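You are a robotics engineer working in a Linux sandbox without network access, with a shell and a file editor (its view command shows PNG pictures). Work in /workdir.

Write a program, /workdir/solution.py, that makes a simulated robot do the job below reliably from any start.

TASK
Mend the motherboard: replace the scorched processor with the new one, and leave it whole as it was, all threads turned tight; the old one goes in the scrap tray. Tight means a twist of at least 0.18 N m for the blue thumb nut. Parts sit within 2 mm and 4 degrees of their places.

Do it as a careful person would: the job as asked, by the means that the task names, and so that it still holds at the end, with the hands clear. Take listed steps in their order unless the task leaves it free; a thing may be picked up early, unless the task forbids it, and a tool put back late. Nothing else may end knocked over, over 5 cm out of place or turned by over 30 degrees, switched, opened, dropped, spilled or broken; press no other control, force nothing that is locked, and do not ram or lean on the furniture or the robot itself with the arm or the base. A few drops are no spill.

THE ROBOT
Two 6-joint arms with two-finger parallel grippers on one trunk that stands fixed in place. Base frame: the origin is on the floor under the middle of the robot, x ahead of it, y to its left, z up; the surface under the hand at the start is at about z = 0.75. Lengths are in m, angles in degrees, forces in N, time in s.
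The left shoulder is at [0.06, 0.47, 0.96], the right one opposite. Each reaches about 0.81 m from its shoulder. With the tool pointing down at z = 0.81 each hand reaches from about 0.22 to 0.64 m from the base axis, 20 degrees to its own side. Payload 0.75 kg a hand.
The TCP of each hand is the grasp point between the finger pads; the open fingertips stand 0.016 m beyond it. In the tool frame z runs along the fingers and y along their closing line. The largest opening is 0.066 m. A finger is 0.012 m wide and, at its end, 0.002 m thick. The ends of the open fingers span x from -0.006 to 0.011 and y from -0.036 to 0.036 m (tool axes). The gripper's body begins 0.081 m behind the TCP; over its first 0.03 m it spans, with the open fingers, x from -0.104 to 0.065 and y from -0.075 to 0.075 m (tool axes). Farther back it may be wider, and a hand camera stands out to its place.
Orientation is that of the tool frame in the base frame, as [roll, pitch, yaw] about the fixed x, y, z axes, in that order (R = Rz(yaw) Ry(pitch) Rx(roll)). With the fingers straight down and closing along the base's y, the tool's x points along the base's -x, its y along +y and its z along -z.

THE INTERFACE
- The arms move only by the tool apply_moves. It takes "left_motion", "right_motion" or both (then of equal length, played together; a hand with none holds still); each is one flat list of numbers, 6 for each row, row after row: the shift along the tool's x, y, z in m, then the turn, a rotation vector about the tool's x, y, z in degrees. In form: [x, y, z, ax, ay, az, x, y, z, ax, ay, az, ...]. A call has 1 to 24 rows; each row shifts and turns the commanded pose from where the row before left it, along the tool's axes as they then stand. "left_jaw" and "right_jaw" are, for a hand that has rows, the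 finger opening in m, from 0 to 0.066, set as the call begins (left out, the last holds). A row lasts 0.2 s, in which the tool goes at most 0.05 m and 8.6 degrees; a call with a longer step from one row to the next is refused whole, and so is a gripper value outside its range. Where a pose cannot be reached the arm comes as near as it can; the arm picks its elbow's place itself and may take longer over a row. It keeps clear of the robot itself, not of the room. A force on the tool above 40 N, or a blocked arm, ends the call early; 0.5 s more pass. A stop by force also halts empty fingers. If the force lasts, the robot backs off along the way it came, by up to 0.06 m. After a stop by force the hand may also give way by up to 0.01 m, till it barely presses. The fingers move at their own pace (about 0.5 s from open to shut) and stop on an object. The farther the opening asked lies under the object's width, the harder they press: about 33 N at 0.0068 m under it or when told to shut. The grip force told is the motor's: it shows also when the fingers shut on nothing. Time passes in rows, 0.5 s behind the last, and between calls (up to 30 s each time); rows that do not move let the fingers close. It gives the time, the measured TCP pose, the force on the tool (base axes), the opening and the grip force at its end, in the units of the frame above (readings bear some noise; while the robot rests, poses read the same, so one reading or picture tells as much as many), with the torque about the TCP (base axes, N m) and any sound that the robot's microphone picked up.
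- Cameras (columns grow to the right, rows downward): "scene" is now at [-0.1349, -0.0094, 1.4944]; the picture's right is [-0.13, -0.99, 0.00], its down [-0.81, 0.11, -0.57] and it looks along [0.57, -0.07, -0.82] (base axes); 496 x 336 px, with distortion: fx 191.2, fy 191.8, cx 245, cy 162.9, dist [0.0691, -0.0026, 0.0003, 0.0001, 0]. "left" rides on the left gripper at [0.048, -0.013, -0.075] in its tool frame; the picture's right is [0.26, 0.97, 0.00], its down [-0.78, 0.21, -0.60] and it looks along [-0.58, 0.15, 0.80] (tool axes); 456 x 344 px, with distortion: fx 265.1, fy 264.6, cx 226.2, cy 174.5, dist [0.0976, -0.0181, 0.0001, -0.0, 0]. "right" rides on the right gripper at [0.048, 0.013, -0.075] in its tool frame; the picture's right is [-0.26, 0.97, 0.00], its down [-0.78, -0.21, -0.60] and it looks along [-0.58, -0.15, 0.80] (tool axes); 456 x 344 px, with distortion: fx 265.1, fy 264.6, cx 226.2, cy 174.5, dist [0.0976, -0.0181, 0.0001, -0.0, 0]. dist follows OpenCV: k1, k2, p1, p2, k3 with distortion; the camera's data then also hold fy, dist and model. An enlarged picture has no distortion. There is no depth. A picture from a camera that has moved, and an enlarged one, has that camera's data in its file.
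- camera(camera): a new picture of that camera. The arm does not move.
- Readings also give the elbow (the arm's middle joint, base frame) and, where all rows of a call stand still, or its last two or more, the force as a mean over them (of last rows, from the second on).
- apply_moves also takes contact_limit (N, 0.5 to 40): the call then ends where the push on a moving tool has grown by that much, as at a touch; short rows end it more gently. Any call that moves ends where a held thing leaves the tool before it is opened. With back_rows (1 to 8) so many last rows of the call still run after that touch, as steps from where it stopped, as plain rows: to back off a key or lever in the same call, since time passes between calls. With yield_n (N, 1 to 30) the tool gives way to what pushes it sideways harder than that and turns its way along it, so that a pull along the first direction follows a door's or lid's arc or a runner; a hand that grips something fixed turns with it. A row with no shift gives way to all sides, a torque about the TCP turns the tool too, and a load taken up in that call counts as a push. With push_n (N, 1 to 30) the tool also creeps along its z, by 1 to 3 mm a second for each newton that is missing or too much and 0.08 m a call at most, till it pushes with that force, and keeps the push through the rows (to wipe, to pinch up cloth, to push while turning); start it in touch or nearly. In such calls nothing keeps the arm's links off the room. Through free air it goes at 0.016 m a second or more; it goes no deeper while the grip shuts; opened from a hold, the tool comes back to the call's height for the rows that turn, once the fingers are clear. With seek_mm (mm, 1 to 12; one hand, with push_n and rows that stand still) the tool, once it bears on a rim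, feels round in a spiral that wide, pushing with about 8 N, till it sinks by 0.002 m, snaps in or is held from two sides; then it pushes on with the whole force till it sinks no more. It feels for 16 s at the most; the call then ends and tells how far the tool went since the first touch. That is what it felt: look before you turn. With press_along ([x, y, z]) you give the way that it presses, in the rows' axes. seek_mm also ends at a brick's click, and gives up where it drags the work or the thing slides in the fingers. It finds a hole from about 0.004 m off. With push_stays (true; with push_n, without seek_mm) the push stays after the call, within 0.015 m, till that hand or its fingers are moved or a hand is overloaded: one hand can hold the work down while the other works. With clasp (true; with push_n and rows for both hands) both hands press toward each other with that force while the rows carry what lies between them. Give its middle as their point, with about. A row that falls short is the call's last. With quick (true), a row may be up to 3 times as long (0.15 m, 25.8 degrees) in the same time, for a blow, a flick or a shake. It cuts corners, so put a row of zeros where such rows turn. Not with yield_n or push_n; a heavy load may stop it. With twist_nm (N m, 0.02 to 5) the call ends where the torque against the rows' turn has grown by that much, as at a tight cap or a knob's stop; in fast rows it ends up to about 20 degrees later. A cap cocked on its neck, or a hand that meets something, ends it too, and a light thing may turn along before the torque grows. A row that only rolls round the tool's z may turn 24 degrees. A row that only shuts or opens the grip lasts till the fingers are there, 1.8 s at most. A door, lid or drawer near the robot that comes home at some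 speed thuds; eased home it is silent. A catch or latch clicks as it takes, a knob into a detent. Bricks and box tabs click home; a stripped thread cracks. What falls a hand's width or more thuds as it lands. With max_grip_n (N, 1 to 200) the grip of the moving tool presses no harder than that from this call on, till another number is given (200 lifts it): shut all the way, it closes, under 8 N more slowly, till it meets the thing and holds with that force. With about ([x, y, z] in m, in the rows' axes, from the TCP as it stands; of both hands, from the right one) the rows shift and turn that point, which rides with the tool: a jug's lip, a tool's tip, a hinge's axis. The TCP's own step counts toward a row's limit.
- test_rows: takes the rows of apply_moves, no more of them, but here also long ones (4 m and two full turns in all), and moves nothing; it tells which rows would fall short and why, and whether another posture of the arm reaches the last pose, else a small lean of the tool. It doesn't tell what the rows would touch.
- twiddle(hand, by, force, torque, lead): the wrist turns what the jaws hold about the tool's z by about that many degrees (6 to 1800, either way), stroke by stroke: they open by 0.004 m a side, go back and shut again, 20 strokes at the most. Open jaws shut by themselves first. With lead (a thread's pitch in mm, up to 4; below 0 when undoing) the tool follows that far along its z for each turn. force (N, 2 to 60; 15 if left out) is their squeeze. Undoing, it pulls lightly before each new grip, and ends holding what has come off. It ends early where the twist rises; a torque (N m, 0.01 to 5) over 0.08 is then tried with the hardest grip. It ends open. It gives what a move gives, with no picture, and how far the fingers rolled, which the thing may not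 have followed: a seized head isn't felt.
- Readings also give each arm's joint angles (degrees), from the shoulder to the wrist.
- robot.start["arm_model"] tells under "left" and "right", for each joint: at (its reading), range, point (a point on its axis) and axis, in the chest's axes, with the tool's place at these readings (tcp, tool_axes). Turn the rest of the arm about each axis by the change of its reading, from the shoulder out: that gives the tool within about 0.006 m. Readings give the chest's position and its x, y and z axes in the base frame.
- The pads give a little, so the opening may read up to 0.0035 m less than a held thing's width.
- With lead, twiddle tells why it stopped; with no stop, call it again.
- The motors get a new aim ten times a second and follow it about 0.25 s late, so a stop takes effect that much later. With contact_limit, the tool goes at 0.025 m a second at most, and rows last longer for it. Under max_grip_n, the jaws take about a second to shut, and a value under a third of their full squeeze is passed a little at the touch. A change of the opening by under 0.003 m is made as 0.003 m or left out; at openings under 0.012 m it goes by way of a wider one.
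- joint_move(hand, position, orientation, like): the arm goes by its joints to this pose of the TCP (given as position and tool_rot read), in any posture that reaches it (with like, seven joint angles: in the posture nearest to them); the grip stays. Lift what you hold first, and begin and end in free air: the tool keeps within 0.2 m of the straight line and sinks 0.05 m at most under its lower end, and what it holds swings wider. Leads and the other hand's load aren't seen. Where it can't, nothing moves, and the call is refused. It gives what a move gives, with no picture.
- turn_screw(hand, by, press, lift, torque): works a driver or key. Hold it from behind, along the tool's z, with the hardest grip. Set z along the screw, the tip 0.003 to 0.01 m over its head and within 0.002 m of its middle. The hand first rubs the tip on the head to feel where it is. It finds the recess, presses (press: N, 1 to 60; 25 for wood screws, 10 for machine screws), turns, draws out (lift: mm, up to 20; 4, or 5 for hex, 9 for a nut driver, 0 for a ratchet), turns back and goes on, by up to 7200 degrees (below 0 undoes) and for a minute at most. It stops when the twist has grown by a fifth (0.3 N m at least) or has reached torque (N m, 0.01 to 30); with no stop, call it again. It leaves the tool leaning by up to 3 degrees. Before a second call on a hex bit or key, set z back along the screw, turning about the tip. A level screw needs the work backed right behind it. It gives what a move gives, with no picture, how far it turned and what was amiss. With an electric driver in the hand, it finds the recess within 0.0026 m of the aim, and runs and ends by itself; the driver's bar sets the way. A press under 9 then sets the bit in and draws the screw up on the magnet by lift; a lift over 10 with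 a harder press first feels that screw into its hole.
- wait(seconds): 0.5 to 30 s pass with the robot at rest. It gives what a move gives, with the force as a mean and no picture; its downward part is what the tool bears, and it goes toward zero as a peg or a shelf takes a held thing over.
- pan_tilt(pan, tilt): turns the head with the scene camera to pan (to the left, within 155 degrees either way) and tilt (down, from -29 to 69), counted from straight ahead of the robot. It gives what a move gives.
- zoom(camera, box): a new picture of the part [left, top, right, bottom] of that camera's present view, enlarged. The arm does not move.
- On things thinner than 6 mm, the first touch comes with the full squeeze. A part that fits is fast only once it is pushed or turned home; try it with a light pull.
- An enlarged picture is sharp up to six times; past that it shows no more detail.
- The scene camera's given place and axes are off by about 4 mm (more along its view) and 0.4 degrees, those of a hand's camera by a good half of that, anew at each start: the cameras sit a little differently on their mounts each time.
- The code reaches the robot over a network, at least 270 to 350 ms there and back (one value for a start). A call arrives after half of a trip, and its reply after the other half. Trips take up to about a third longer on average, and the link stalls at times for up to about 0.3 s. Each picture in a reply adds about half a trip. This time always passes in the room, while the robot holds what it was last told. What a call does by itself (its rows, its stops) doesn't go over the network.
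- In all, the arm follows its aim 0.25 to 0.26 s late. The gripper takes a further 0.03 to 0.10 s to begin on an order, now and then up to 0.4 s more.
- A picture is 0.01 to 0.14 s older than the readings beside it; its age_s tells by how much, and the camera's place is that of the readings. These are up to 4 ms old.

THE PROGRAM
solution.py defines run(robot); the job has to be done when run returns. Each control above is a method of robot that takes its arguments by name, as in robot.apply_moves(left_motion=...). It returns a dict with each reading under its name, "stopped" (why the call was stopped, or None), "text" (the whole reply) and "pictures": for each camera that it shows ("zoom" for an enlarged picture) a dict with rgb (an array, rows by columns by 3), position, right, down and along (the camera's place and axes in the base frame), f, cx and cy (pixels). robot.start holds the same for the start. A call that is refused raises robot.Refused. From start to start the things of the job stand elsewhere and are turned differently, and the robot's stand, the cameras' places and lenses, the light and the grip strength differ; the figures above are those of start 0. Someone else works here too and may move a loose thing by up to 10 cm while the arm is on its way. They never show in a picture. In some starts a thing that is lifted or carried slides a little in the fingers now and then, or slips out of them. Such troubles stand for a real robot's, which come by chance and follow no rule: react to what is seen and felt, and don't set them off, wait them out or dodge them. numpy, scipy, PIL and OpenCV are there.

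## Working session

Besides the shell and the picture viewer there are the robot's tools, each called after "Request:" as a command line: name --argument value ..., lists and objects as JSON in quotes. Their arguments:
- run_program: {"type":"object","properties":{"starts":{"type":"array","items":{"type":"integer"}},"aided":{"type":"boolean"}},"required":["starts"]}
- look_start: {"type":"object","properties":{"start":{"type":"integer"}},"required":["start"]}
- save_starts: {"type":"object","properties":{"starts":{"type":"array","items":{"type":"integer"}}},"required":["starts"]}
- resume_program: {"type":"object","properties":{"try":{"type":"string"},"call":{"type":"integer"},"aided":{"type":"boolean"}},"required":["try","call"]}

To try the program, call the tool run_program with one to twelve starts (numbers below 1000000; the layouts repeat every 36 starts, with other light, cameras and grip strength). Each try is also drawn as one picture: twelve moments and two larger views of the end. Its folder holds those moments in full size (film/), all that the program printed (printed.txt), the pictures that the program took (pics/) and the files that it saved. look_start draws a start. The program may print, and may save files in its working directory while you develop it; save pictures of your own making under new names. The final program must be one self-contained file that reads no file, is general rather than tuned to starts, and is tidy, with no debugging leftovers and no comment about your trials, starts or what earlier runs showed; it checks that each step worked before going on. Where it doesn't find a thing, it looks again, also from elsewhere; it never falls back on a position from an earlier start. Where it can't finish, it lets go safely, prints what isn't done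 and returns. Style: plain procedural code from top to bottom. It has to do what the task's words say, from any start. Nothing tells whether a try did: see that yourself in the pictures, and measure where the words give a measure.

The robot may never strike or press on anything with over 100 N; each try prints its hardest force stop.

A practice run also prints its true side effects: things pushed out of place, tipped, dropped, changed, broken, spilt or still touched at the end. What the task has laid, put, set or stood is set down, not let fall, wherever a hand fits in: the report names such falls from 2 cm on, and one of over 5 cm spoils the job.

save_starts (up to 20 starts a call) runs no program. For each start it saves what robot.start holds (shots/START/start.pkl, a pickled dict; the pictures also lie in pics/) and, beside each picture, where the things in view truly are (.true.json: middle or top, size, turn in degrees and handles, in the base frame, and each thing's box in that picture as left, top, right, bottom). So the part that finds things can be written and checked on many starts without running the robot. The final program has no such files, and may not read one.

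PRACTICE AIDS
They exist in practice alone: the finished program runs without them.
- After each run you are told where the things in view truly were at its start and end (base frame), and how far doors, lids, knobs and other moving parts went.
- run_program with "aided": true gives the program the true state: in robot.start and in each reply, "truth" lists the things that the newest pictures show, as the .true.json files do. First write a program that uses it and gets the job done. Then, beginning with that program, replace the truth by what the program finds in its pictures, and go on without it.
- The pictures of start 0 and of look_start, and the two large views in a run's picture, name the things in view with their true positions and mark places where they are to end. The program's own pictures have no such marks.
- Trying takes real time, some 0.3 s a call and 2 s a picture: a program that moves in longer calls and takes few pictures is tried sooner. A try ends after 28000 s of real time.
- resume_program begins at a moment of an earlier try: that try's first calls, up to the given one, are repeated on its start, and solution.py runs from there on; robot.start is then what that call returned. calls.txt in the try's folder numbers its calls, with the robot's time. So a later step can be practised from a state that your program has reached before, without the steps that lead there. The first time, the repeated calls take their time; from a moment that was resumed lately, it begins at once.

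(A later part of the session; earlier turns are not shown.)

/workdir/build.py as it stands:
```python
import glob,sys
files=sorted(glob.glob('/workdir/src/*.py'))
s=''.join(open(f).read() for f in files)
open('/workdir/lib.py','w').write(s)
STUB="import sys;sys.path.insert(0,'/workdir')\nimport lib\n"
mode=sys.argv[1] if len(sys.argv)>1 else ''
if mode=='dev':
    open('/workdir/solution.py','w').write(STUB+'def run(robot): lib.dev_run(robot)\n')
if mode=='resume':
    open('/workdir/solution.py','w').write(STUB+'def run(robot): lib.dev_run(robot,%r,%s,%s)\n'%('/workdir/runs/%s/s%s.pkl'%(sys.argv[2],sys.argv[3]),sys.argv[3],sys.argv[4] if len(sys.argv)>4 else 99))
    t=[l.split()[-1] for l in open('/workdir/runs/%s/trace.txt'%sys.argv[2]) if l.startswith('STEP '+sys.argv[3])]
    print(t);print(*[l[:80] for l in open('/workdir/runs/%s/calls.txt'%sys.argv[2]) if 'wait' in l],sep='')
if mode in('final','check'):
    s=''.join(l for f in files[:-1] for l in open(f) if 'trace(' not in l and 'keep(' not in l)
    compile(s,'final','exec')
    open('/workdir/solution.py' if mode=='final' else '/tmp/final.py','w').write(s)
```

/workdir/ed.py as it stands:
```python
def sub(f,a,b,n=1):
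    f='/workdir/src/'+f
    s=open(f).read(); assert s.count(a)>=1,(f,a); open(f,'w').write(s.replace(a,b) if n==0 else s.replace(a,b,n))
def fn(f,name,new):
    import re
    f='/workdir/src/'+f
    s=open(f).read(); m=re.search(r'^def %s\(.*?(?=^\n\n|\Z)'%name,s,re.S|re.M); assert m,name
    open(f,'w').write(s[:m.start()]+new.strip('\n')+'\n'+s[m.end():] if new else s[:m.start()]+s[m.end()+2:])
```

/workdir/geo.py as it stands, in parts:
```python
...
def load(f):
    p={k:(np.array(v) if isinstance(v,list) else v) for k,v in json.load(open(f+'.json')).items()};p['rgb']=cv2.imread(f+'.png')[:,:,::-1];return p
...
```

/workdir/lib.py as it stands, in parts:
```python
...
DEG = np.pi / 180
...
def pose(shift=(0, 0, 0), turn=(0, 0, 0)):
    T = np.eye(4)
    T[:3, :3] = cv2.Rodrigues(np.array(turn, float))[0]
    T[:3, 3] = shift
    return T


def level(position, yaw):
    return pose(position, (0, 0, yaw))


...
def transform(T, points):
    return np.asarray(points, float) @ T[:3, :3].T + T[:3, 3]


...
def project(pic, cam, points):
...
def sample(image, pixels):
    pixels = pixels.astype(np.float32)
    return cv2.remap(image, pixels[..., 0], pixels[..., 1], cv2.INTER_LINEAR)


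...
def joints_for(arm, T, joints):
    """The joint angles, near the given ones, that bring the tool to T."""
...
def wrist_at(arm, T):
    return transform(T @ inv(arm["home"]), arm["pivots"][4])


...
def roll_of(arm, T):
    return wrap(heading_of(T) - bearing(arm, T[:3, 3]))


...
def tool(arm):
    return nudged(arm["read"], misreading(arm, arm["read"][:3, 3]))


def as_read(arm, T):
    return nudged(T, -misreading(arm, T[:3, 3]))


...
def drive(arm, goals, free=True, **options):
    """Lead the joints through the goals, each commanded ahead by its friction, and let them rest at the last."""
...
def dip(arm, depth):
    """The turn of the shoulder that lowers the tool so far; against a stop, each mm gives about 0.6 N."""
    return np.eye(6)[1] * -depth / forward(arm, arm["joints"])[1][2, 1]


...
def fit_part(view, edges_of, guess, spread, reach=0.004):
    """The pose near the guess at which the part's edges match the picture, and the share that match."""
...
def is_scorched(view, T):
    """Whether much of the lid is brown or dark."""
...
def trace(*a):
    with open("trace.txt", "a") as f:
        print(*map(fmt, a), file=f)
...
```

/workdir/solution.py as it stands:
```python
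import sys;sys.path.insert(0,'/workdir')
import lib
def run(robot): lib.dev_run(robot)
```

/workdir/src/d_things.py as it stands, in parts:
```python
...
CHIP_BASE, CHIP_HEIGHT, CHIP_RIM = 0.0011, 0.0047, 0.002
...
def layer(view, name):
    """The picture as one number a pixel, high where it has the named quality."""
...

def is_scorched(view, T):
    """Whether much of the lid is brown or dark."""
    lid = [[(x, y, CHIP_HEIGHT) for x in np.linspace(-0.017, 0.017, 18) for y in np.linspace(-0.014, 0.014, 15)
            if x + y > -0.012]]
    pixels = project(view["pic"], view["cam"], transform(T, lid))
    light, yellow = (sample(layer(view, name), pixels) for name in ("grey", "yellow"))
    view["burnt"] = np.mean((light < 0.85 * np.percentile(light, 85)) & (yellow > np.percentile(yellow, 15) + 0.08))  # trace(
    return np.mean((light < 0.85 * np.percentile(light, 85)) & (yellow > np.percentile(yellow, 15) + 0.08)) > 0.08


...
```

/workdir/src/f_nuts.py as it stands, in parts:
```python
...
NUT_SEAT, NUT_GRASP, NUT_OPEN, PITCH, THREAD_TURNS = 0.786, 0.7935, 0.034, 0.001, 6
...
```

```bash
cd /workdir && cat src/f_nuts.py src/g_job.py src/z_dev.py
```

```text
# ---------------------------------------------------------------- the thumb nuts

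NUT_SEAT, NUT_GRASP, NUT_OPEN, PITCH, THREAD_TURNS = 0.786, 0.7935, 0.034, 0.001, 6
TWIST_FELT, TWIST_ENOUGH, TWIST_MOST = 0.2, 0.27, 0.33


def stud(world, nut, z):
    return transform(world["board"], (nut["end"] * STUD_X, 0, z))


def is_on_stud(world, nut):
    return norm(nut["pose"][:2, 3] - stud(world, nut, 0)[:2]) < 0.005


def stroke_plan(arm, point, leans=LEANS):
    """The lean for turning a nut at this point, and how far to either side the hand can then turn."""
    rolls, ahead = np.arange(0, 151, 5) * DEG, bearing(arm, point)
    stretches = np.array([[max(stretch(arm, hand_down(point, ahead + s * roll, lean)) for s in (-1, 1))
                           - 0.008 * (lean == PLUMB) for roll in rolls] for lean in leans])
    for longest in (0.572, 0.582, 0.592):
        halves = (np.cumprod(stretches < longest, 1).sum(1) - 1) * rolls[1]
        best = np.argmax(halves - 1.5 * np.abs(leans) - 10 * (halves <= 0))
        if halves[best] > 33 * DEG:
            break
    return leans[best], halves[best]


def swing(arm, axis, angle, climb=0.0, press=0.0, **options):
    """Turn the hand about the upright through `axis`, by the wrist alone unless it leans; returns how far."""
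    pivot, before = as_read(arm, pose(axis)), roll_of(arm, tool(arm))
    way, step = wrist_at(arm, arm["read"]) - pivot[:3, 3], 23 * DEG
    if way @ pivot[:3, 2] < np.cos(2.5 * DEG) * norm(way):
        way, step = pivot[:3, 2], 8 * DEG
    else:
        climb = 0.0
    count, goals = int(abs(angle) / step) + 1, [arm["joints"]] * (3 if "jaw" in options else 1)
    for share in np.arange(1, count + 1) / count:
        turn = pose(pivot[:3, 3], way / norm(way) * angle * share) @ pose(-pivot[:3, 3])
        goals.append(joints_for(arm, raised(turn @ arm["read"], climb * min(5 * share, 1)), goals[-1]))
    drive(arm, [q + dip(arm, press) for q in goals], free=False, quick=True, **options)
    return roll_of(arm, tool(arm)) - before


def take_nut(world, arm, point, roll, lean):
    """Shut the fingers on the nut on a stud, with the hand turned by `roll` from straight ahead."""
    grasp = hand_down(point, bearing(arm, point) + roll, lean)
    if not arm["adrift"] and norm(tool(arm)[:3, 3] - point) < 0.008:
        swing(arm, point, roll - roll_of(arm, tool(arm)), point[2] + 0.004 - tool(arm)[2, 3], jaw=NUT_OPEN)
    if arm["adrift"] or norm(tool(arm)[:3, 3] - point) > 0.014:
        if holds(arm):
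            let_go(arm)
        if tool(arm)[2, 3] < CARRY_Z - 0.015:
            rise(arm)
        travel(arm, raised(grasp, CARRY_Z - point[2]))
        set_jaw(arm, NUT_OPEN, 1)
        if not look(world, arm)["fixed"]:
            return False
        steer(arm, raised(grasp, 0.02), 0.0015, 3)
    if arm["adrift"] or not look(world, arm)["fixed"]:
        return False
    steer(arm, grasp, 0.0018, 3)
    if arm["adrift"] or set_jaw(arm, 0, 2):
        return False
    st(arm, world["board"], "shut")  # trace(
    return abs(arm["opening"] - NUT["widths"][0]) < 0.003


def comes_off(arm):
    return probe(arm, -0.009) < -0.0018


def unscrew(world, nut):
    """Undo a nut and set it on the mat; False if the fingers miss or lose it."""
    arm = nearer_arm(world, stud(world, nut, 0))
    lean, half = stroke_plan(arm, stud(world, nut, NUT_GRASP))
    trace("UNSCREW", arm["name"], lean / DEG, half / DEG, distance(arm, stud(world, nut, 0)))
    turns = (nut["pose"][2, 3] - NUT_SEAT) / PITCH
    while turns < 2 * THREAD_TURNS + 2:
        point = stud(world, nut, NUT_GRASP + 0.6 * PITCH * min(turns, THREAD_TURNS))
        if not take_nut(world, arm, point, -half, lean):
            return False
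        turns += max(swing(arm, point, 2 * half), 20 * DEG) / (2 * np.pi)
        st(arm, world["board"], "turns %.2f" % turns)  # trace(
        arm["grip"] = inv(level(stud(world, nut, STUD_TOP - 0.002), heading_of(tool(arm)))) @ tool(arm)
        if turns > THREAD_TURNS - 1.5 and comes_off(arm):
            rise(arm)
            return check_hold(world, arm, nut) and put_aside(world, arm, nut)
    raise RuntimeError("the %s does not come off" % nut["name"])


def take_off_stud(world, nut):
    survey(world)
    for _ in range(5):
        if not is_on_stud(world, nut) or unscrew(world, nut):
            return
        survey(world)
        find(world, nut)
    raise RuntimeError("the %s could not be gripped" % nut["name"])


def twist(arm):
    """The torque against screwing on; in a leaning hand it reads high about the upright and low about the tool."""
    return np.array(arm["reply"][arm["name"] + "_ft_torque"]) @ ([0, 0, 1] - arm["read"][:3, 2]) / 2


def binds(arm):
    return arm["adrift"] or twist(arm) > TWIST_FELT or arm["opening"] < NUT["widths"][0] - 0.0013


def turn_on(arm, axis, angle, step, press):
    """Screw the gripped nut on by this angle, step by step for as long as it runs freely; returns how far it went."""
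    count, turned = max(round(angle / step), 1), 0.0
    log = []  # trace(
    for _ in range(count):
        turned -= swing(arm, axis, -angle / count, press=press)
        log.append(twist(arm))  # trace(
        if binds(arm):
            break
    trace("felt", np.array(log))
    return turned


def start_nut(world, arm, nut):
    """Set the held nut on its stud and turn it until the thread holds it."""
    top = stud(world, nut, STUD_TOP)
    arm["grip"] = level((0, 0, 0), -heading_of(arm["grip"])) @ arm["grip"]
    half = stroke_plan(arm, top, [np.arcsin(arm["grip"][0, 2])])[1]
    target = level(top - [0, 0, 0.0007], bearing(arm, top) + half)
    trace("START NUT", half / DEG)
    if half < 20 * DEG or not carry(world, arm, nut, target, 0.009, board_is_there):
        return False
    look(world, arm)
    for aim in aims_round(target):
        if not land(world, arm, nut, aim):
            return False
        miss = nut["pose"][:3, 3] - top
        trace("sunk", miss * 1e3)
        if norm(miss[:2]) + miss[2] < 0.0018:
            turned = turn_on(arm, top, 2 * half, 45 * DEG, 0.004)
            st(arm, world["board"], "started %.0f" % (turned / DEG))  # trace(
            if not comes_off(arm):
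                return holds(arm)
            swing(arm, top, turned)
        steer(arm, raised(target, 0.006) @ arm["grip"], 0.002, 1)
    rise(arm)
    return False


def tighten(arm, point):
    """Turn on in small steps until the twist is high or the fingers slip; returns the twist that the nut bore."""
    pivot, twists = as_read(arm, pose(point)), [0.0]
    turn = pivot @ level((0, 0, 0), -2 * DEG) @ inv(pivot)
    while len(twists) < 17 and min(twists[-2:]) < TWIST_MOST and not arm["adrift"]:
        send(arm, [nudged(arm["aim"], gap(arm["read"], turn @ arm["read"]))])
        twists.append(twist(arm))
    trace("twists", np.array(twists[1:]))
    return max(twists)


def run_down(world, arm, nut):
    """Turn a nut down its thread until it is tight; True if it then sits on the strap.

    A nut that binds too high, or never gets tight, is taken off again.
    """
    lean, half = stroke_plan(arm, stud(world, nut, NUT_GRASP))
    turns, borne = np.clip((nut["pose"][2, 3] - NUT_SEAT) / PITCH, 0, THREAD_TURNS), [0.0]
    while turns > -1.5 * THREAD_TURNS:
        point = stud(world, nut, NUT_GRASP + 0.6 * PITCH * max(turns - 2, -2))
        if not take_nut(world, arm, point, half, lean):
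            return False
        turned = turn_on(arm, point, 2 * half, (45 if turns > 2 else 15) * DEG, 0.002 * (turns > 4.5))
        turns -= max(turned, 20 * DEG) / (2 * np.pi)
        st(arm, world["board"], "turns %.2f" % turns)  # trace(
        if binds(arm) and take_nut(world, arm, point, 15 * DEG, lean):
            borne.append(tighten(arm, point))
        if borne[-1] > TWIST_ENOUGH or min(borne[-3:]) > TWIST_FELT:
            let_go(arm)
            look(world, arm)
            nut["pose"] = level(stud(world, nut, NUT_SEAT), 0)
            if not see(world, arm, nut):
                rise(arm)
                find(world, nut)
            if nut["pose"][2, 3] < NUT_SEAT + 0.003:
                return True
            break
    take_off_stud(world, nut)
    return False


def screw_on(world, nut):
    for _ in range(9):
        survey(world)
        point = stud(world, nut, NUT_GRASP)
        arm = nearer_arm(world, point)
        find(world, nut)
        if not is_on_stud(world, nut):
            place = nut["pose"][:3, 3]
            taker = arm if distance(arm, place) < 0.58 else nearer_arm(world, place)
            lean = stroke_plan(taker, point if taker is arm else place)[0]
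            nut["pose"] = min((facing_like(nut, nut["pose"], yaw) for yaw in np.arange(0, 360, 15) * DEG),
                              key=lambda T: strain(taker, T @ grip_on(nut, 0, lean)))
            if not (pick(world, taker, nut, 0, lean) and taker is arm and start_nut(world, arm, nut)):
                if holds(taker):
                    put_aside(world, taker, nut, (arm, grip_on(nut, 0, PLUMB)))
                continue
        if run_down(world, arm, nut):
            return
    raise RuntimeError("the %s could not be screwed on" % nut["name"])


# ---------------------------------------------------------------- the job

CHIP_SEAT, SINK_SEAT = 0.7744, 0.779


def get_ready(world):
    for arm, side in zip(world["arms"], (1, -1)):
        for place in ((0.33, 0.4 * side, 0.93), (0.3, 0.3 * side, 0.9), (0.36, 0.5 * side, 0.95)):
            travel(arm, hand_down(place, 0))
            if calibrate_camera(arm):
                break
        park(arm)
    find_board(world)
    for arm in world["arms"]:
        find_hand(world, arm)
    parts = dict(near=dict(NUT, name="first thumb nut", end=-1, twin="far", at=(-STUD_X, 0, NUT_SEAT)),
                 far=dict(NUT, name="second thumb nut", end=1, twin="near", at=(STUD_X, 0, NUT_SEAT)),
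                 sink=dict(SINK, name="heat sink", at=(0, 0, SINK_SEAT)),
                 old=dict(CHIP, name="scorched processor", scorched=True, at=(0, 0, CHIP_SEAT)),
                 new=dict(CHIP, name="new processor", scorched=False, at=(-0.22, 0.03, TABLE_Z)))
    world["things"] = {key: dict(part, pose=world["board"] @ pose(part["at"]), known=key != "new", failed=np.zeros(2))
                       for key, part in parts.items()}


def clear_off(world, thing):
    """Move the thing from the board to the mat, unless it lies there."""
    for _ in range(6):
        if not is_on_board(world, thing["pose"]) and thing["pose"][2, 3] < TABLE_Z + 0.007:
            return
        survey(world)
        find(world, thing)
        _, arm, side, lean = plan_grip(world, thing, [thing["pose"]])
        pick(world, arm, thing, side, lean)
        if holds(arm):
            put_aside(world, arm, thing)
    raise RuntimeError("the %s could not be taken off" % thing["name"])


def remove_nuts(world):
    for key in ("near", "far"):
        take_off_stud(world, world["things"][key])
        clear_off(world, world["things"][key])


def remove_sink(world):
    clear_off(world, world["things"]["sink"])
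    world["raised"] = FITTINGS
    survey(world, True)


def tray_is_there(world, views):
    """Whether the last view shows the tray's red all round its middle."""
    view = views[-1]
    pixels = project(view["pic"], view["cam"], circle(0.042, 0, 36)[None, :, 0] + world["tray"])
    red, free = sample(layer(view, "red"), pixels) > 0.15, sample(1 - view["hidden"], pixels) > 0
    trace("tray", red.sum(), free.sum())
    return red.sum() > 0.4 * free.sum()


def scrap_old(world):
    old = world["things"]["old"]

    def in_tray():
        return level(world["tray"], bearing(nearer_arm(world, world["tray"]), world["tray"]))

    def lay_in(arm, target):
        if not set_down(world, arm, old, target, tray_is_there):
            return False
        survey(world)
        return norm(old["pose"][:2, 3] - world["tray"][:2]) < 0.028

    bring(world, old, in_tray, lay_in)


def fit(world, thing, height, entry):
    bring(world, thing, lambda: raised(world["board"], height), lambda arm, seat: insert(world, arm, thing, seat, entry))


def fit_new(world):
    fit(world, world["things"]["new"], CHIP_SEAT, 0.0035)


def fit_sink(world):
    fit(world, world["things"]["sink"], SINK_SEAT, 0.011)
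    world["raised"] = FITTINGS + COOLER


def fit_nuts(world):
    for key in ("near", "far"):
        screw_on(world, world["things"][key])


STEPS = [(get_ready, "find the board"), (remove_nuts, "undo the thumb nuts"), (remove_sink, "take the heat sink off"),
         (scrap_old, "put the scorched processor in the tray"), (fit_new, "fit the new processor"),
         (fit_sink, "put the heat sink back"), (fit_nuts, "tighten the thumb nuts")]


def run(robot):
    world = dict(robot=robot)
    world["arms"] = [new_arm(world, name) for name in ("left", "right")]
    for done, (step, _) in enumerate(STEPS):
        try:
            step(world)
        except (RuntimeError, robot.Refused) as trouble:
            print("Stopped: %s. Not done: %s." % (trouble, "; ".join(words for _, words in STEPS[done:])))
            break
    for arm in world["arms"]:
        park(arm)


import pickle, os
np.set_printoptions(precision=2, suppress=True, linewidth=200)
KEPT = []
def fmt(x):
    if isinstance(x, np.ndarray) and x.shape == (6,):
        return "[%.1f %.1f %.1f|%.1f %.1f %.1f]" % (*x[:3] * 1e3, *x[3:] / DEG)
    if isinstance(x, np.ndarray) and x.shape == (4, 4):
        return "<%.1f %.1f %.1f yaw %.1f tilt %.1f>" % (*x[:3, 3] * 1e3, yaw_of(x) / DEG, tilt_of(x) / DEG)
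    if isinstance(x, float):
        return "%.4g" % x
    return str(x)
def trace(*a):
    with open("trace.txt", "a") as f:
        print(*map(fmt, a), file=f)
def keep(arm, view, world=None):
    os.makedirs("views", exist_ok=True)
    n = len(KEPT); KEPT.append(0)
    extra = {k: arm.get(k) for k in ("name", "mount", "opening", "read", "joints", "grip")} if arm else {}
    if world: extra.update(board=world["board"], raised=world["raised"])
    view = {k: v for k, v in view.items() if k in ("pic", "cam", "hidden", "drawn", "fixed", "board", "true")}
    pickle.dump({**view, **extra}, open("views/%03d.pkl" % n, "wb"))
    trace("view", n, arm and arm["reply"]["time_s"], view.get("fixed"))
def save_state(world, name="state.pkl"):
    strip = lambda d: {k: v for k, v in d.items() if k != "robot"}
    w = strip(world); w["arms"] = [strip(a) for a in world["arms"]]
    pickle.dump(w, open(name, "wb"))
def load_state(robot, name):
    w = pickle.load(open(name, "rb")); w["robot"] = robot
    for a in w["arms"]: a["robot"] = robot
    return w
def truth(world, *names):
    r = world["robot"].camera(camera="scene")
    for t in r.get("truth", []):
        if any(n in t["name"] for n in names): trace("   truth", t["name"], t.get("centre"), t.get("yaw"), t.get("tilt"))
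def brief(r):
    return " | ".join(l for l in r["text"].split("\n") if not any(k in l for k in ("elbow", "chest", "head pan", "joint angles")))
def st(a,B,tag=''):
    r=a['reply'];n=a['name']
    trace('  ',tag,'t',r['time_s'],(inv(B)@tool(a))[:3,3]*1e3,'aim-read',(inv(B)[:3,:3]@(a['aim']-a['read'])[:3,3])*1e3,'roll %.0f'%(a['joints'][5]/DEG),'F',r[n+'_ft_force'],r[n+'_ft_torque'],r[n+'_grip_width'],r[n+'_grip_force'],r['stopped'] or '',*[l for l in r['text'].split('\n') if 'sound' in l or 'hear' in l])
def zoom(a,box=(150,100,320,250)):
    pic=a['robot'].zoom(camera=a['name'],box=list(box))['pictures']['zoom']
    v=dict(pic=pic,cam=tool(a)@a['mount']@inv(a['stated'])@inv(a['read'])@stated_pose(pic),hidden=np.zeros(pic['rgb'].shape[:2],np.uint8));keep(a,v);return v
def odd(r):
    x=[l for l in r.get("text","").split("\n") if l and not l.startswith(("left","right","time_s","chest","head pan","stops so far"))]
    if x: trace("  NOTE", r.get("time_s"), " | ".join(x)[:300])
def dev_run(robot, state=None, first=0, last=99):
    import traceback
    if state: world = load_state(robot, state)
    else:
        world = dict(robot=robot); world["arms"] = [new_arm(world, n) for n in ("left", "right")]
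    if state:
        for t in world.get("things", {}).values():
            t.update(NUT if "nut" in t["name"] else SINK if "sink" in t["name"] else CHIP)
    for k, (step, words) in enumerate(STEPS):
        if first <= k <= last:
            save_state(world, "s%d.pkl" % k); trace("STEP", k, words, robot.wait(seconds=0.5)["time_s"])
            try: step(world)
            except Exception:
                trace(traceback.format_exc()); print("FAILED", words, traceback.format_exc().split("\n")[-2]); return
    for a in world["arms"]: park(a)
    save_state(world, "s%d.pkl" % (min(last, k) + 1)); trace("DONE")
```

```bash
cd /workdir && cat ed.py ov.sh ctx.sh tr.sh vw.py t24.py; ls runs | tail -30; df -h /workdir
```

```text
def sub(f,a,b,n=1):
    f='/workdir/src/'+f
    s=open(f).read(); assert s.count(a)>=1,(f,a); open(f,'w').write(s.replace(a,b) if n==0 else s.replace(a,b,n))
def fn(f,name,new):
    import re
    f='/workdir/src/'+f
    s=open(f).read(); m=re.search(r'^def %s\(.*?(?=^\n\n|\Z)'%name,s,re.S|re.M); assert m,name
    open(f,'w').write(s[:m.start()]+new.strip('\n')+'\n'+s[m.end():] if new else s[:m.start()]+s[m.end()+2:])
#!/bin/bash
# compact overview
for r in "$@"; do echo -n "$(basename $r): "; grep -E "^(STEP|UNSCREW|twists|sunk|PICK|INSERT|SET DOWN|START|RETI|search|DONE)|NOTE|turns|started" $r/trace.txt | awk '
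/NOTE/{ if (/twist/) printf "t"; else if (/left the tool/) printf " LOST@%d ",$2; else if (/force|push/) printf " FORCE@%d ",$2; else printf " [%s] ", substr($0,8,70); next}
/^STEP/{printf " |%s",$2; next} /turns/{printf "."; next} /^twists/{printf "T"; next} /^sunk/{printf "s"; next} /started/{printf "*"; next}
/^UNSCREW/{printf " UN%s%d",substr($2,1,1),$3; next} /^SET/{printf " set"; next} /^START/{printf " start"; next} /^INSERT/{printf " ins"; next} /^PICK/{printf " pick"; next} {printf " %s",substr($1,1,4)}'; echo; done
#!/bin/bash
# ctx.sh RUN pattern before after
grep -v -E "^(view|${X:-steer|probe|look}|board|crowd|spot)" runs/$1/trace.txt | grep -B${3:-3} -A${4:-3} -E "$2" | sed -E 's/ +/ /g; s/; the commanded.*//;s/stopped in //; s/<[^>]*> board//; s/aim-read \[[^]]*\]//; s/heat sink/sink/; s/thumb nut//; s/processor//; s/\(the readings.*//' | cut -c1-${W:-130}
#!/bin/bash
# tr.sh RUN [from-pattern] [n]
grep -v -E "^(steer|view|look|probe 0.0|crowding)" runs/$1/trace.txt | sed -n "/${2:-STEP 0}/,\$p" | sed -E 's/aim-read \[[^]]*\]//; s/ +/ /g; s/thumb nut/nut/; s/processor/cpu/; s/; the commanded pose.*//' | cut -c1-${W:-150} | head -${3:-60}
import sys,pickle,mont,cv2,numpy as np
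def draw(v,sc,label='',marks=True,crop=None):
    im=np.ascontiguousarray(v['pic']['rgb'][:,:,::-1]);im=cv2.resize(im,None,fx=sc,fy=sc,interpolation=cv2.INTER_CUBIC if sc>1 else cv2.INTER_AREA)
    if marks:
        for p,f in v.get('drawn',[]):
            for q,c in((f,(0,255,0)),(p,(0,0,255))):
                for x in q: cv2.circle(im,tuple(int(round(t)) for t in np.clip((x+.5)*sc-.5,-1e4,1e4)),0 if sc<1.6 else 1,c,-1)
    if crop: im=np.ascontiguousarray(im[int(crop[1]*sc):int(crop[3]*sc),int(crop[0]*sc):int(crop[2]*sc)])
    cv2.putText(im,label,(3,12),0,0.45,(0,255,0),1);return im
if __name__=='__main__':
    d=sys.argv[1];cols=int(sys.argv[2]);sc=float(sys.argv[3]);out=[];crop=None;marks=True
    for n in sys.argv[4:]:
        if ',' in n: crop=[int(x) for x in n.split(',')];continue
        if n=='n': marks=False;continue
        out.append(draw(pickle.load(open(f'runs/{d}/views/{int(n):03d}.pkl','rb')),sc,n,marks,crop))
    mont.mont(out,'pics/m1.png',cols,1)
from lib import *
import lib,sys,re,glob
lib.trace=lambda *a:None
S=[0.006,0.006,0.006,0.15,0.15,0.15]
for run in sorted(sum((glob.glob('runs/%s*'%r) for r in sys.argv[1:]),[])):
    L=open(run+'/trace.txt').read().split('\n');out=[];burn={'new':[],'sco':[]}
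    for i,l in enumerate(L):
        if l.startswith('see') and 'processor' in l:
            n=int(L[i-1].split()[1]);v=pickle.load(open(run+'/views/%03d.pkl'%n,'rb'))
            if 'fixed' not in v or len(out)>9: continue
            m=re.search(r'<(\S+) (\S+) (\S+) yaw (\S+)',l); near=(v['cam']@inv(v['mount']))[:3,3]*[1,1,0]+[0,0,0.758]
            F=[fit_part(v,chip_edges,g,S) for g in chip_guesses(v,near)[:4]]
            T,s=max(F,key=lambda f:f[1],default=(None,0))
            if T is not None: is_scorched(v,T)
            out.append('%s%d:%.2f/%.2f%s b%.2f'%(l[4],n,float(l.split()[3]),s,'' if not m or T is None or norm(T[:3,3]*1e3-np.array(m.groups()[:3],float))<3 else '!',v.get('burnt',-1)))
    print(run[5:],' '.join(out).replace('0.','.'))
034_start1
034_start21
035_start10
035_start24
035_start33
035_start4
037_start37
037_start40
037_start41
037_start43
037_start44
037_start47
037_start49
037_start57
037_start59
037_start61
037_start66
037_start68
038_start80
038_start81
038_start82
038_start86
038_start88
038_start89
038_start90
038_start91
038_start92
038_start94
038_start96
038_start97
Filesystem      Size  Used Avail Use% Mounted on
/dev/vda        252G  8.1G   74G  10% /
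```

```bash
cd /workdir && cat > t25.py <<'EOF'
from lib import *
import lib,sys,re,glob
lib.trace=lambda *a:None
S=[0.006,0.006,0.006,0.15,0.15,0.15]
for run in sorted(sum((glob.glob('runs/%s*'%r) for r in sys.argv[1:]),[])):
    L=open(run+'/trace.txt').read().split('\n');burn={'new':[],'sco':[]}
    for i,l in enumerate(L):
        if l.startswith('see') and 'processor' in l:
            m=re.search(r'<(\S+) (\S+) (\S+) yaw (\S+)',l)
            if not m: continue
            n=int(L[i-1].split()[1]);v=pickle.load(open(run+'/views/%03d.pkl'%n,'rb'))
            g=np.array(m.groups(),float)
            T,s=fit_part(v,chip_edges,level(g[:3]/1e3,g[3]*DEG),S)
            is_scorched(v,T)
            burn[l[4:7]].append((round(v['burnt'],2),n,round(s,2)))
    print(run[5:],'sco',sorted(burn['sco'])[:2],'new',sorted(burn['new'])[-2:],'minfit',sorted(x[2] for x in burn['sco']+burn['new'])[:3])
EOF
python3 build.py && timeout 550 python3 t25.py 037 038 | sed 's/np.float64//g'
```

```text
037_start37 sco [((0.41), 61, (0.96)), ((0.41), 62, (0.93))] new [((0.0), 96, (0.92)), ((0.0), 98, (0.96))] minfit [(0.47), (0.66), (0.7)]
037_start40 sco [((0.31), 61, (0.95)), ((0.33), 66, (0.97))] new [((0.0), 109, (0.94)), ((0.0), 111, (0.95))] minfit [(0.77), (0.82), (0.85)]
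037_start41 sco [((0.32), 66, (0.96)), ((0.35), 61, (0.97))] new [((0.0), 103, (0.84)), ((0.0), 105, (0.85))] minfit [(0.82), (0.84), (0.85)]
037_start43 sco [((0.22), 71, (0.95)), ((0.24), 70, (0.95))] new [((0.0), 105, (0.93)), ((0.0), 107, (0.98))] minfit [(0.8), (0.84), (0.89)]
037_start44 sco [((0.43), 62, (0.96)), ((0.43), 64, (0.99))] new [((0.0), 173, (0.94)), ((0.0), 174, (0.96))] minfit [(0.73), (0.77), (0.78)]
037_start47 sco [((0.4), 78, (0.86)), ((0.41), 68, (0.89))] new [((0.0), 110, (0.88)), ((0.0), 112, (0.97))] minfit [(0.8), (0.81), (0.82)]
037_start49 sco [((0.19), 78, (0.99)), ((0.2), 77, (1.0))] new [((0.0), 114, (0.97)), ((0.0), 116, (0.89))] minfit [(0.84), (0.85), (0.88)]
037_start57 sco [((0.2), 85, (1.0)), ((0.22), 84, (1.0))] new [((0.0), 127, (0.93)), ((0.0), 129, (0.99))] minfit [(0.75), (0.78), (0.8)]
037_start59 sco [((0.43), 65, (0.99)), ((0.43), 67, (0.95))] new [((0.0), 94, (0.85)), ((0.48), 85, (0.4))] minfit [(0.4), (0.76), (0.8)]
037_start61 sco [((0.43), 78, (1.0)), ((0.43), 80, (0.99))] new [((0.0), 116, (0.99)), ((0.0), 118, (1.0))] minfit [(0.79), (0.86), (0.86)]
037_start66 sco [((0.37), 94, (1.0)), ((0.42), 80, (0.97))] new [((0.0), 131, (0.73)), ((0.0), 133, (0.86))] minfit [(0.73), (0.81), (0.81)]
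037_start68 sco [((0.3), 77, (0.94)), ((0.3), 78, (0.92))] new [((0.0), 108, (0.91)), ((0.0), 110, (0.81))] minfit [(0.81), (0.85), (0.88)]
038_start80 sco [((0.32), 74, (1.0)), ((0.32), 75, (0.98))] new [((0.0), 121, (0.96)), ((0.0), 123, (0.98))] minfit [(0.81), (0.9), (0.91)]
038_start81 sco [((0.4), 56, (0.95)), ((0.42), 66, (1.0))] new [((0.0), 96, (0.89)), ((0.0), 98, (0.95))] minfit [(0.83), (0.86), (0.87)]
038_start82 sco [((0.23), 62, (0.96)), ((0.23), 65, (0.88))] new [((0.32), 149, (0.6)), ((0.32), 159, (0.59))] minfit [(0.53), (0.55), (0.57)]
038_start86 sco [((0.41), 56, (0.86)), ((0.42), 58, (0.99))] new [((0.0), 89, (0.77)), ((0.0), 91, (0.86))] minfit [(0.75), (0.77), (0.8)]
038_start88 sco [((0.22), 72, (0.99)), ((0.22), 74, (0.82))] new [((0.0), 98, (0.84)), ((0.19), 89, (0.57))] minfit [(0.57), (0.78), (0.78)]
038_start89 sco [((0.27), 71, (1.0)), ((0.32), 74, (0.97))] new [((0.0), 108, (0.93)), ((0.0), 110, (0.93))] minfit [(0.61), (0.69), (0.75)]
038_start90 sco [((0.42), 62, (0.93)), ((0.42), 65, (0.93))] new [((0.0), 108, (0.94)), ((0.0), 110, (0.98))] minfit [(0.81), (0.81), (0.83)]
038_start91 sco [((0.3), 61, (0.93)), ((0.35), 62, (0.9))] new [((0.0), 93, (0.91)), ((0.0), 95, (0.81))] minfit [(0.46), (0.52), (0.6)]
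038_start92 sco [((0.36), 81, (1.0)), ((0.41), 61, (0.86))] new [((0.0), 111, (0.97)), ((0.0), 113, (0.98))] minfit [(0.74), (0.8), (0.81)]
038_start94 sco [((0.43), 58, (1.0)), ((0.43), 60, (1.0))] new [((0.0), 84, (0.92)), ((0.0), 86, (1.0))] minfit [(0.92), (0.92), (0.93)]
038_start96 sco [((0.31), 78, (0.85)), ((0.37), 61, (0.95))] new [((0.0), 96, (0.83)), ((0.0), 98, (0.83))] minfit [(0.69), (0.78), (0.82)]
038_start97 sco [((0.36), 89, (0.97)), ((0.41), 93, (0.8))] new [((0.0), 124, (0.98)), ((0.0), 126, (0.97))] minfit [(0.79), (0.8), (0.86)]
```

```bash
cd /workdir && grep -n "UNSCREW" runs/038_start97/trace.txt; awk '/UNSCREW left 1[0-9]/{c++} c>=1' runs/038_start97/trace.txt | grep -v "^view" | sed -E 's/ +/ /g' | cut -c1-170 | sed -n 1,50p
```

```text
15:UNSCREW left 19 60 0.6046
300:UNSCREW right 1.18 150 0.5596
UNSCREW left 19 60 0.6046
look 198 [1.5 -0.7 0.3|-0.5 0.7 -0.8]
steer [1.2 -1.3 1.3|-0.4 -0.2 0.1] [ 0.27 -1.42 -0.04] 72.7
look 265 [0.9 -1.0 0.6|-0.2 0.0 0.3]
steer [0.3 -1.2 0.4|-0.1 -0.0 -0.0] [ 0.83 -0.93 -0.53] 75.6
 shut t 77 [-67.53 0.17 793.28] aim-read [ 5.51 3.7 16.31] roll -73 F [-0.2, -1.9, 0.1] [0.08, -0.2, 0.0] 0.0246 33.2 
 turns 0.33 t 81.7 [-59.97 -2.27 800.57] aim-read [-1.13 4.15 8.22] roll 75 F [9.8, -18.5, 4.3] [0.25, 0.33, 0.17] 0.0246 33.3 
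look 130 [1.5 6.7 -8.5|0.3 -1.2 1.9]
steer [-1.6 -7.1 9.6|-1.4 -0.5 0.1] [ 6.78 -1.03 -1.8 ] 87.8
steer [-1.4 -7.2 9.5|-1.2 -0.5 0.0] [ 6.8 -1.29 -2.06] 89.6
steer [-1.6 -7.0 9.5|-1.1 -0.4 0.1] [ 6.76 -0.98 -1.71] 91.5
 shut t 92.7 [-73.36 2.19 784.17] aim-read [13.45 0.88 30.86] roll -74 F [17.9, -14.6, -4.9] [0.18, -0.24, -0.04] 0.0246 33.2 
 turns 0.67 t 97.4 [-66.81 0.53 791.79] aim-read [10.63 -4.38 14.78] roll 71 F [9.5, -13.0, 4.2] [0.54, 0.41, 0.2] 0.0244 33 
look 214 [-2.6 -5.7 6.9|-0.1 1.0 -2.0]
steer [0.6 1.7 -7.4|0.3 0.5 0.1] [-1.68 -1.3 0.53] 106.2
steer [-0.4 2.9 -7.0|0.4 0.5 -0.0] [-2.01 0.39 0.5 ] 107.9
steer [0.1 1.8 0.9|-0.0 -0.1 0.1] [-1.7 1.49 1.37] 109.5
 shut t 111 [-64.92 -2.19 792.69] aim-read [ 4.54 5.43 19.45] roll -72 F [10.1, -8.2, -0.1] [0.11, 0.25, -0.03] 0.0244 32.8 
 turns 1.00 t 115.7 [-61.98 0.22 800.55] aim-read [ 3.47 4.83 11.79] roll 74 F [-0.5, -1.3, 4.0] [0.28, -0.05, 0.09] 0.0244 32.6 
look 270 [0.9 -1.0 0.7|-0.1 0.3 0.2]
steer [0.6 1.6 -2.4|-0.1 0.3 0.2] [-1.72 -0.04 1.23] 123.5
steer [0.3 0.0 -1.7|-0.5 0.3 0.1] [-0.17 -0.67 0.1 ] 125.2
 shut t 126.7 [-66.18 -0.3 795.94] aim-read [ 5.41 4.06 16.9 ] roll -72 F [11.7, -9.9, 0.6] [0.21, 0.29, -0.07] 0.0244 33.2 
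 turns 1.34 t 131.4 [-60.31 -1.93 803.09] aim-read [ 0.07 4.57 10.76] roll 74 F [9.3, -14.5, 4.0] [0.3, 0.13, 0.12] 0.0244 33.1 
look 126 [1.6 6.4 -7.5|0.4 -1.4 1.8]
steer [-1.2 -5.9 6.7|-1.0 -0.2 0.1] [ 5.6 -1.35 -1.5 ] 137.3
steer [-1.1 -5.9 6.7|-1.0 -0.3 0.0] [ 5.6 -1.37 -1.76] 139.2
steer [-1.1 -5.9 6.5|-1.2 -0.2 0.1] [ 5.58 -1.51 -1.48] 141.1
 shut t 142.3 [-72.28 1.67 787.85] aim-read [12.59 1.5 27.4 ] roll -74 F [-0.5, 2.0, -6.9] [0.21, -0.3, -0.05] 0.0244 32.7 
 turns 1.67 t 147.1 [-66.99 0.4 795.55] aim-read [10.2 -3.27 13.31] roll 71 F [-10.9, 18.9, -2.1] [-0.11, -0.35, -0.13] 0.0244 33.3 
look 203 [-2.5 -5.2 6.4|-0.2 1.1 -2.0]
steer [-1.4 2.1 -3.4|0.3 0.3 -0.1] [-0.78 1.59 0.33] 156.1
steer [-1.7 2.1 -7.4|0.1 0.3 -0.0] [-0.47 0.75 0.21] 157.8
steer [-0.4 1.2 0.7|-0.1 -0.1 0.1] [-0.77 1.33 0.97] 159.4
 shut t 160.9 [-65.81 -1.77 793.46] aim-read [ 6.39 5.46 21.5 ] roll -72 F [13.8, -10.3, -0.1] [0.44, 0.31, -0.09] 0.0244 33.5 
 turns 2.00 t 165.6 [-61.93 -0.38 801.43] aim-read [ 4.76 4.32 13.57] roll 74 F [-0.5, 1.1, 1.0] [-0.16, -0.12, -0.15] 0.0244 32.6 
look 117 [2.5 5.2 -6.7|0.4 -1.1 1.9]
steer [-0.6 -4.2 8.1|-0.9 -0.5 0.1] [ 3.74 -0.12 -0.52] 171.7
steer [-0.5 -4.2 7.9|-0.9 -0.4 -0.1] [ 3.72 -0.35 -1.47] 173.5
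steer [-0.3 -4.3 7.8|-1.0 -0.2 0.2] [ 3.64 -0.55 -0.44] 175.4
 shut t 176.7 [-70.74 0.7 786.89] aim-read [12.3 3.37 34.23] roll -74 F [-6.1, 5.4, -7.6] [-0.24, -0.45, 0.07] 0.0244 32.5 
 turns 2.34 t 181.4 [-67.38 2.66 794.88] aim-read [12.13 -3.17 17.98] roll 71 F [-11.6, 19.8, -5.3] [-0.21, -0.44, -0.15] 0.0244 33.5 
look 205 [-2.4 -5.4 9.2|-0.4 1.0 -2.3]
steer [0.3 1.0 -0.5|0.0 0.3 0.1] [-1.03 0.32 0.63] 195.5
look 242 [1.0 -0.6 -1.7|-0.0 0.3 0.3]
steer [0.0 0.7 -6.4|0.2 0.0 -0.0] [-0.4 -1.34 -0.27] 198.6
steer [-0.6 0.2 -0.3|-0.1 0.1 -0.1] [ 0.25 0.5 -0.3 ] 200.3
 shut t 201.8 [-66.06 -0.4 794.9 ] aim-read [ 4.94 4.16 17.08] roll -72 F [2.8, -4.2, 0.0] [0.04, -0.16, 0.0] 0.0244 32.5 
 turns 2.67 t 206.4 [-60.89 -1.35 802.96] aim-read [0.5 4.45 8.8 ] roll 74 F [-4.6, 5.3, 0.2] [-0.02, -0.25, -0.06] 0.0244 33.1 
look 121 [1.8 6.0 -7.5|0.3 -1.3 2.0]
```

```bash
cd /workdir && cat > e.py <<'EOF'
from ed import sub, fn
fn('d_things.py','is_scorched','''
def is_scorched(view, T):
    """Whether much of the lid is darker and browner than the rest of it."""
    lid = [[(x, y, CHIP_HEIGHT) for x in np.linspace(-0.017, 0.017, 18) for y in np.linspace(-0.014, 0.014, 15)
            if x + y > -0.012]]
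    pixels = project(view["pic"], view["cam"], transform(T, lid))
    light, yellow = (sample(layer(view, name), pixels) for name in ("grey", "yellow"))
    return np.mean((light < 0.85 * np.percentile(light, 85)) & (yellow > np.percentile(yellow, 15) + 0.08)) > 0.08
''')
fn('f_nuts.py','swing','''
def swing(arm, axis, angle, press=0.0, jaw=None):
    """Turn the hand about the upright through `axis`, by the wrist alone unless it leans; returns how far.

    With jaw, the fingers open first, and a leaning hand lifts a little and centres itself on the way.
    """
    pivot, start, before = as_read(arm, pose(axis)), arm["read"][:3, 3], roll_of(arm, tool(arm))
    way = wrist_at(arm, arm["read"]) - pivot[:3, 3]
    leans = way @ pivot[:3, 2] < np.cos(2.5 * DEG) * norm(way)
    way, step = (pivot[:3, 2], 8 * DEG) if leans else (way / norm(way), 23 * DEG)
    count, goals = int(abs(angle) / step) + 1, [arm["joints"]] * (3 if jaw else 1)
    for share in np.arange(1, count + 1) / count:
        T = pose(pivot[:3, 3], way * angle * share) @ pose(-pivot[:3, 3]) @ arm["read"]
        if leans and jaw:
            T[:3, 3] = start + share * (pivot[:3, 3] - start) + [0, 0, 0.004 * min(5 * share, 1)]
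        goals.append(joints_for(arm, T, goals[-1]))
    drive(arm, [q + dip(arm, press) for q in goals], free=False, quick=True, jaw=jaw)
    return roll_of(arm, tool(arm)) - before
''')
sub('f_nuts.py','swing(arm, point, roll - roll_of(arm, tool(arm)), point[2] + 0.004 - tool(arm)[2, 3], jaw=NUT_OPEN)','swing(arm, point, roll - roll_of(arm, tool(arm)), jaw=NUT_OPEN)')
EOF
python3 e.py; grep -n "0.008:" src/f_nuts.py; python3 build.py resume 038_start97 1 1
```

```text
52:    if not arm["adrift"] and norm(tool(arm)[:3, 3] - point) < 0.008:
['59.4']
1 1.2 s wait
17 28.4 s wait
34 59.4 s wait
375 890.5 s wait
417 967.9 s wait
462 1049.1 s wait
549 1203.4 s wait
606 1303.5 s wait
```

```bash
cd /workdir && sed -i 's/if not arm\["adrift"\] and norm(tool(arm)\[:3, 3\] - point) < 0.008:/if not arm["adrift"] and norm(tool(arm)[:3, 3] - point) <= 0.014:/' src/f_nuts.py && sed -n 48,70p src/f_nuts.py && python3 build.py resume 038_start97 1 1 >/dev/null
```

```text
def take_nut(world, arm, point, roll, lean):
    """Shut the fingers on the nut on a stud, with the hand turned by `roll` from straight ahead."""
    grasp = hand_down(point, bearing(arm, point) + roll, lean)
    if not arm["adrift"] and norm(tool(arm)[:3, 3] - point) <= 0.014:
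        swing(arm, point, roll - roll_of(arm, tool(arm)), jaw=NUT_OPEN)
    if arm["adrift"] or norm(tool(arm)[:3, 3] - point) > 0.014:
        if holds(arm):
            let_go(arm)
        if tool(arm)[2, 3] < CARRY_Z - 0.015:
            rise(arm)
        travel(arm, raised(grasp, CARRY_Z - point[2]))
        set_jaw(arm, NUT_OPEN, 1)
        if not look(world, arm)["fixed"]:
            return False
        steer(arm, raised(grasp, 0.02), 0.0015, 3)
    if arm["adrift"] or not look(world, arm)["fixed"]:
        return False
    steer(arm, grasp, 0.0018, 3)
    if arm["adrift"] or set_jaw(arm, 0, 2):
        return False
    st(arm, world["board"], "shut")  # trace(
    return abs(arm["opening"] - NUT["widths"][0]) < 0.003
```

Request:
resume_program --try "038_start97" --call 34

```text
start 97: the program ran to its end; ended at 544 s after 199 calls; force stops 0; side effects: none; picture: runs/039_start97/film.png
truly, at the start (base frame, m): returned motherboard middle [0.468, -0.04, 0.772], turned -85.0 degrees; new processor middle [0.495, 0.14, 0.772], turned -102.0 degrees; heat sink middle [0.473, -0.039, 0.797], turned -85.0 degrees; blue thumb nut middle [0.467, 0.027, 0.794], turned -85.0 degrees; blue thumb nut middle [0.48, -0.105, 0.794], turned -85.0 degrees; scrap tray top [0.555, -0.26, 0.754], turned -85.0 degrees; processor holder middle [0.494, 0.163, 0.76], turned -102.0 degrees; scrap tray middle [0.555, -0.26, 0.761], turned -85.0 degrees
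truly, at the end (base frame, m): returned motherboard middle [0.467, -0.039, 0.772], turned -85.0 degrees; new processor middle [0.495, 0.14, 0.772], turned -102.0 degrees; heat sink middle [0.473, -0.039, 0.797], turned -85.0 degrees; blue thumb nut middle [0.382, 0.114, 0.757], turned -130.0 degrees; blue thumb nut middle [0.44, -0.205, 0.757], turned -31.0 degrees; scrap tray top [0.555, -0.26, 0.754], turned -85.0 degrees
```

```bash
cd /workdir && ./ov.sh runs/039*; grep -v "^view" runs/039_start97/trace.txt | sed -E 's/ +/ /g' | cut -c1-150 | sed -n 4,36p
```

```text
039_start97:  |1 UNl19.................. set UNr1........ set DONE
look 191 [1.5 -0.8 1.3|-0.5 0.6 -0.9]
steer [0.8 -1.2 2.9|-0.5 -0.3 0.1] [ 0.36 -0.67 0.09] 73.7
steer [-0.5 0.2 1.1|-0.1 -0.0 -0.3] [ 0.21 0.82 -0.84] 75.4
look 235 [0.5 -0.6 -1.1|-0.0 0.2 0.4]
steer [0.4 -0.7 1.9|-0.4 -0.1 0.1] [ 0.22 -0.24 0.24] 78.3
steer [1.4 -0.9 5.0|-0.2 -0.1 -0.1] [-0.36 -0.2 -0.13] 80.3
steer [-0.4 -0.3 1.2|0.0 0.5 0.0] [0.56 0.46 0.01] 81.9
 shut t 83.4 [-66.85 -0.15 792.32] aim-read [ 4.81 4.16 19.54] roll -73 F [4.3, -3.6, 0.3] [-0.05, -0.24, 0.05] 0.0246 33.1 
 turns 0.33 t 88.1 [-60.51 -2.45 800.07] aim-read [-0.61 5.47 10.51] roll 74 F [-7.2, 11.1, -0.5] [-0.29, -0.28, -0.18] 0.0246 32.8 
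look 239 [0.0 -0.2 -0.0|-0.1 -0.0 0.1]
steer [1.7 -1.6 0.1|-0.4 -0.3 0.1] [ 0.26 -2.4 -0.43] 95.8
steer [-0.1 -0.0 -2.1|-0.2 0.2 -0.0] [ 0.18 -0.56 -0.22] 97.5
steer [-0.3 -0.3 -0.7|-0.3 0.2 -0.0] [ 0.47 -0.16 -0.18] 99.2
 shut t 100.6 [-66.75 -0.09 794.26] aim-read [ 4.88 4.22 17.31] roll -73 F [12.6, -11.7, -0.4] [0.22, -0.06, -0.07] 0.0244 33.4 
 turns 0.67 t 105.4 [-60.14 -2.26 801.63] aim-read [-0.9 4.98 10.01] roll 74 F [4.4, -9.3, 1.5] [0.21, 0.02, 0.01] 0.0244 32.8 
look 242 [0.2 -0.0 0.0|-0.0 0.0 -0.1]
steer [-1.0 -0.5 1.3|-0.1 -0.0 0.0] [ 1.08 0.78 -0.11] 113
 shut t 114.5 [-67.32 0.11 792.47] aim-read [ 5.56 3.98 19.21] roll -73 F [3.0, -1.3, 0.0] [-0.17, -0.03, 0.06] 0.0244 33.1 
 turns 1.00 t 119.3 [-60.12 -2.6 800.23] aim-read [-0.46 4.96 10.22] roll 74 F [-6.3, 11.2, -0.6] [0.03, -0.27, -0.13] 0.0244 33 
look 258 [-0.1 0.1 0.1|-0.1 -0.1 0.0]
steer [0.8 -0.8 0.9|-0.5 -0.0 0.0] [ 0.14 -0.95 -0.22] 127
 shut t 128.5 [-67.4 -0.26 793.55] aim-read [ 5.81 4.17 18.98] roll -72 F [10.9, -11.4, 0.6] [0.38, 0.06, -0.02] 0.0242 32.7 
 turns 1.33 t 133.3 [-60.33 -2.41 801.11] aim-read [ 0.08 4.77 10.28] roll 74 F [0.6, -1.4, 3.1] [0.07, -0.13, -0.02] 0.0244 33.4 
look 250 [0.3 -0.1 0.0|0.1 0.0 -0.1]
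steer [0.2 -0.5 0.7|-0.7 -1.2 0.2] [ 0.25 -0.25 0.57] 141.3
steer [0.7 -0.6 0.4|-0.1 -0.0 -0.1] [-0.01 -0.82 -0.52] 143
 shut t 144.4 [-67.18 -0.25 793.88] aim-read [ 5.71 4.42 19.12] roll -72 F [10.9, -11.7, -0.5] [0.11, 0.25, -0.04] 0.0244 33 
 turns 1.67 t 149.1 [-60.52 -2.15 801.15] aim-read [ 0.05 4.78 10.32] roll 75 F [2.9, -5.6, 2.6] [0.25, -0.06, 0.1] 0.0244 33.1 
look 253 [0.3 -0.3 -0.2|-0.0 0.1 -0.1]
steer [-0.2 -0.7 1.4|-0.1 -0.0 -0.0] [ 0.7 0.09 -0.27] 157
 shut t 158.5 [-67.11 0.06 793.17] aim-read [ 5.52 4.05 19.39] roll -72 F [3.4, -1.9, 0.0] [-0.2, 0.01, 0.04] 0.0244 33 
 turns 2.00 t 163.1 [-60.07 -2.19 800.54] aim-read [-0.52 4.74 10.55] roll 74 F [8.5, -13.8, 3.2] [0.4, 0.15, 0.14] 0.0244 33.4 
look 248 [-0.2 0.4 -0.9|-0.1 -0.1 0.2]
```

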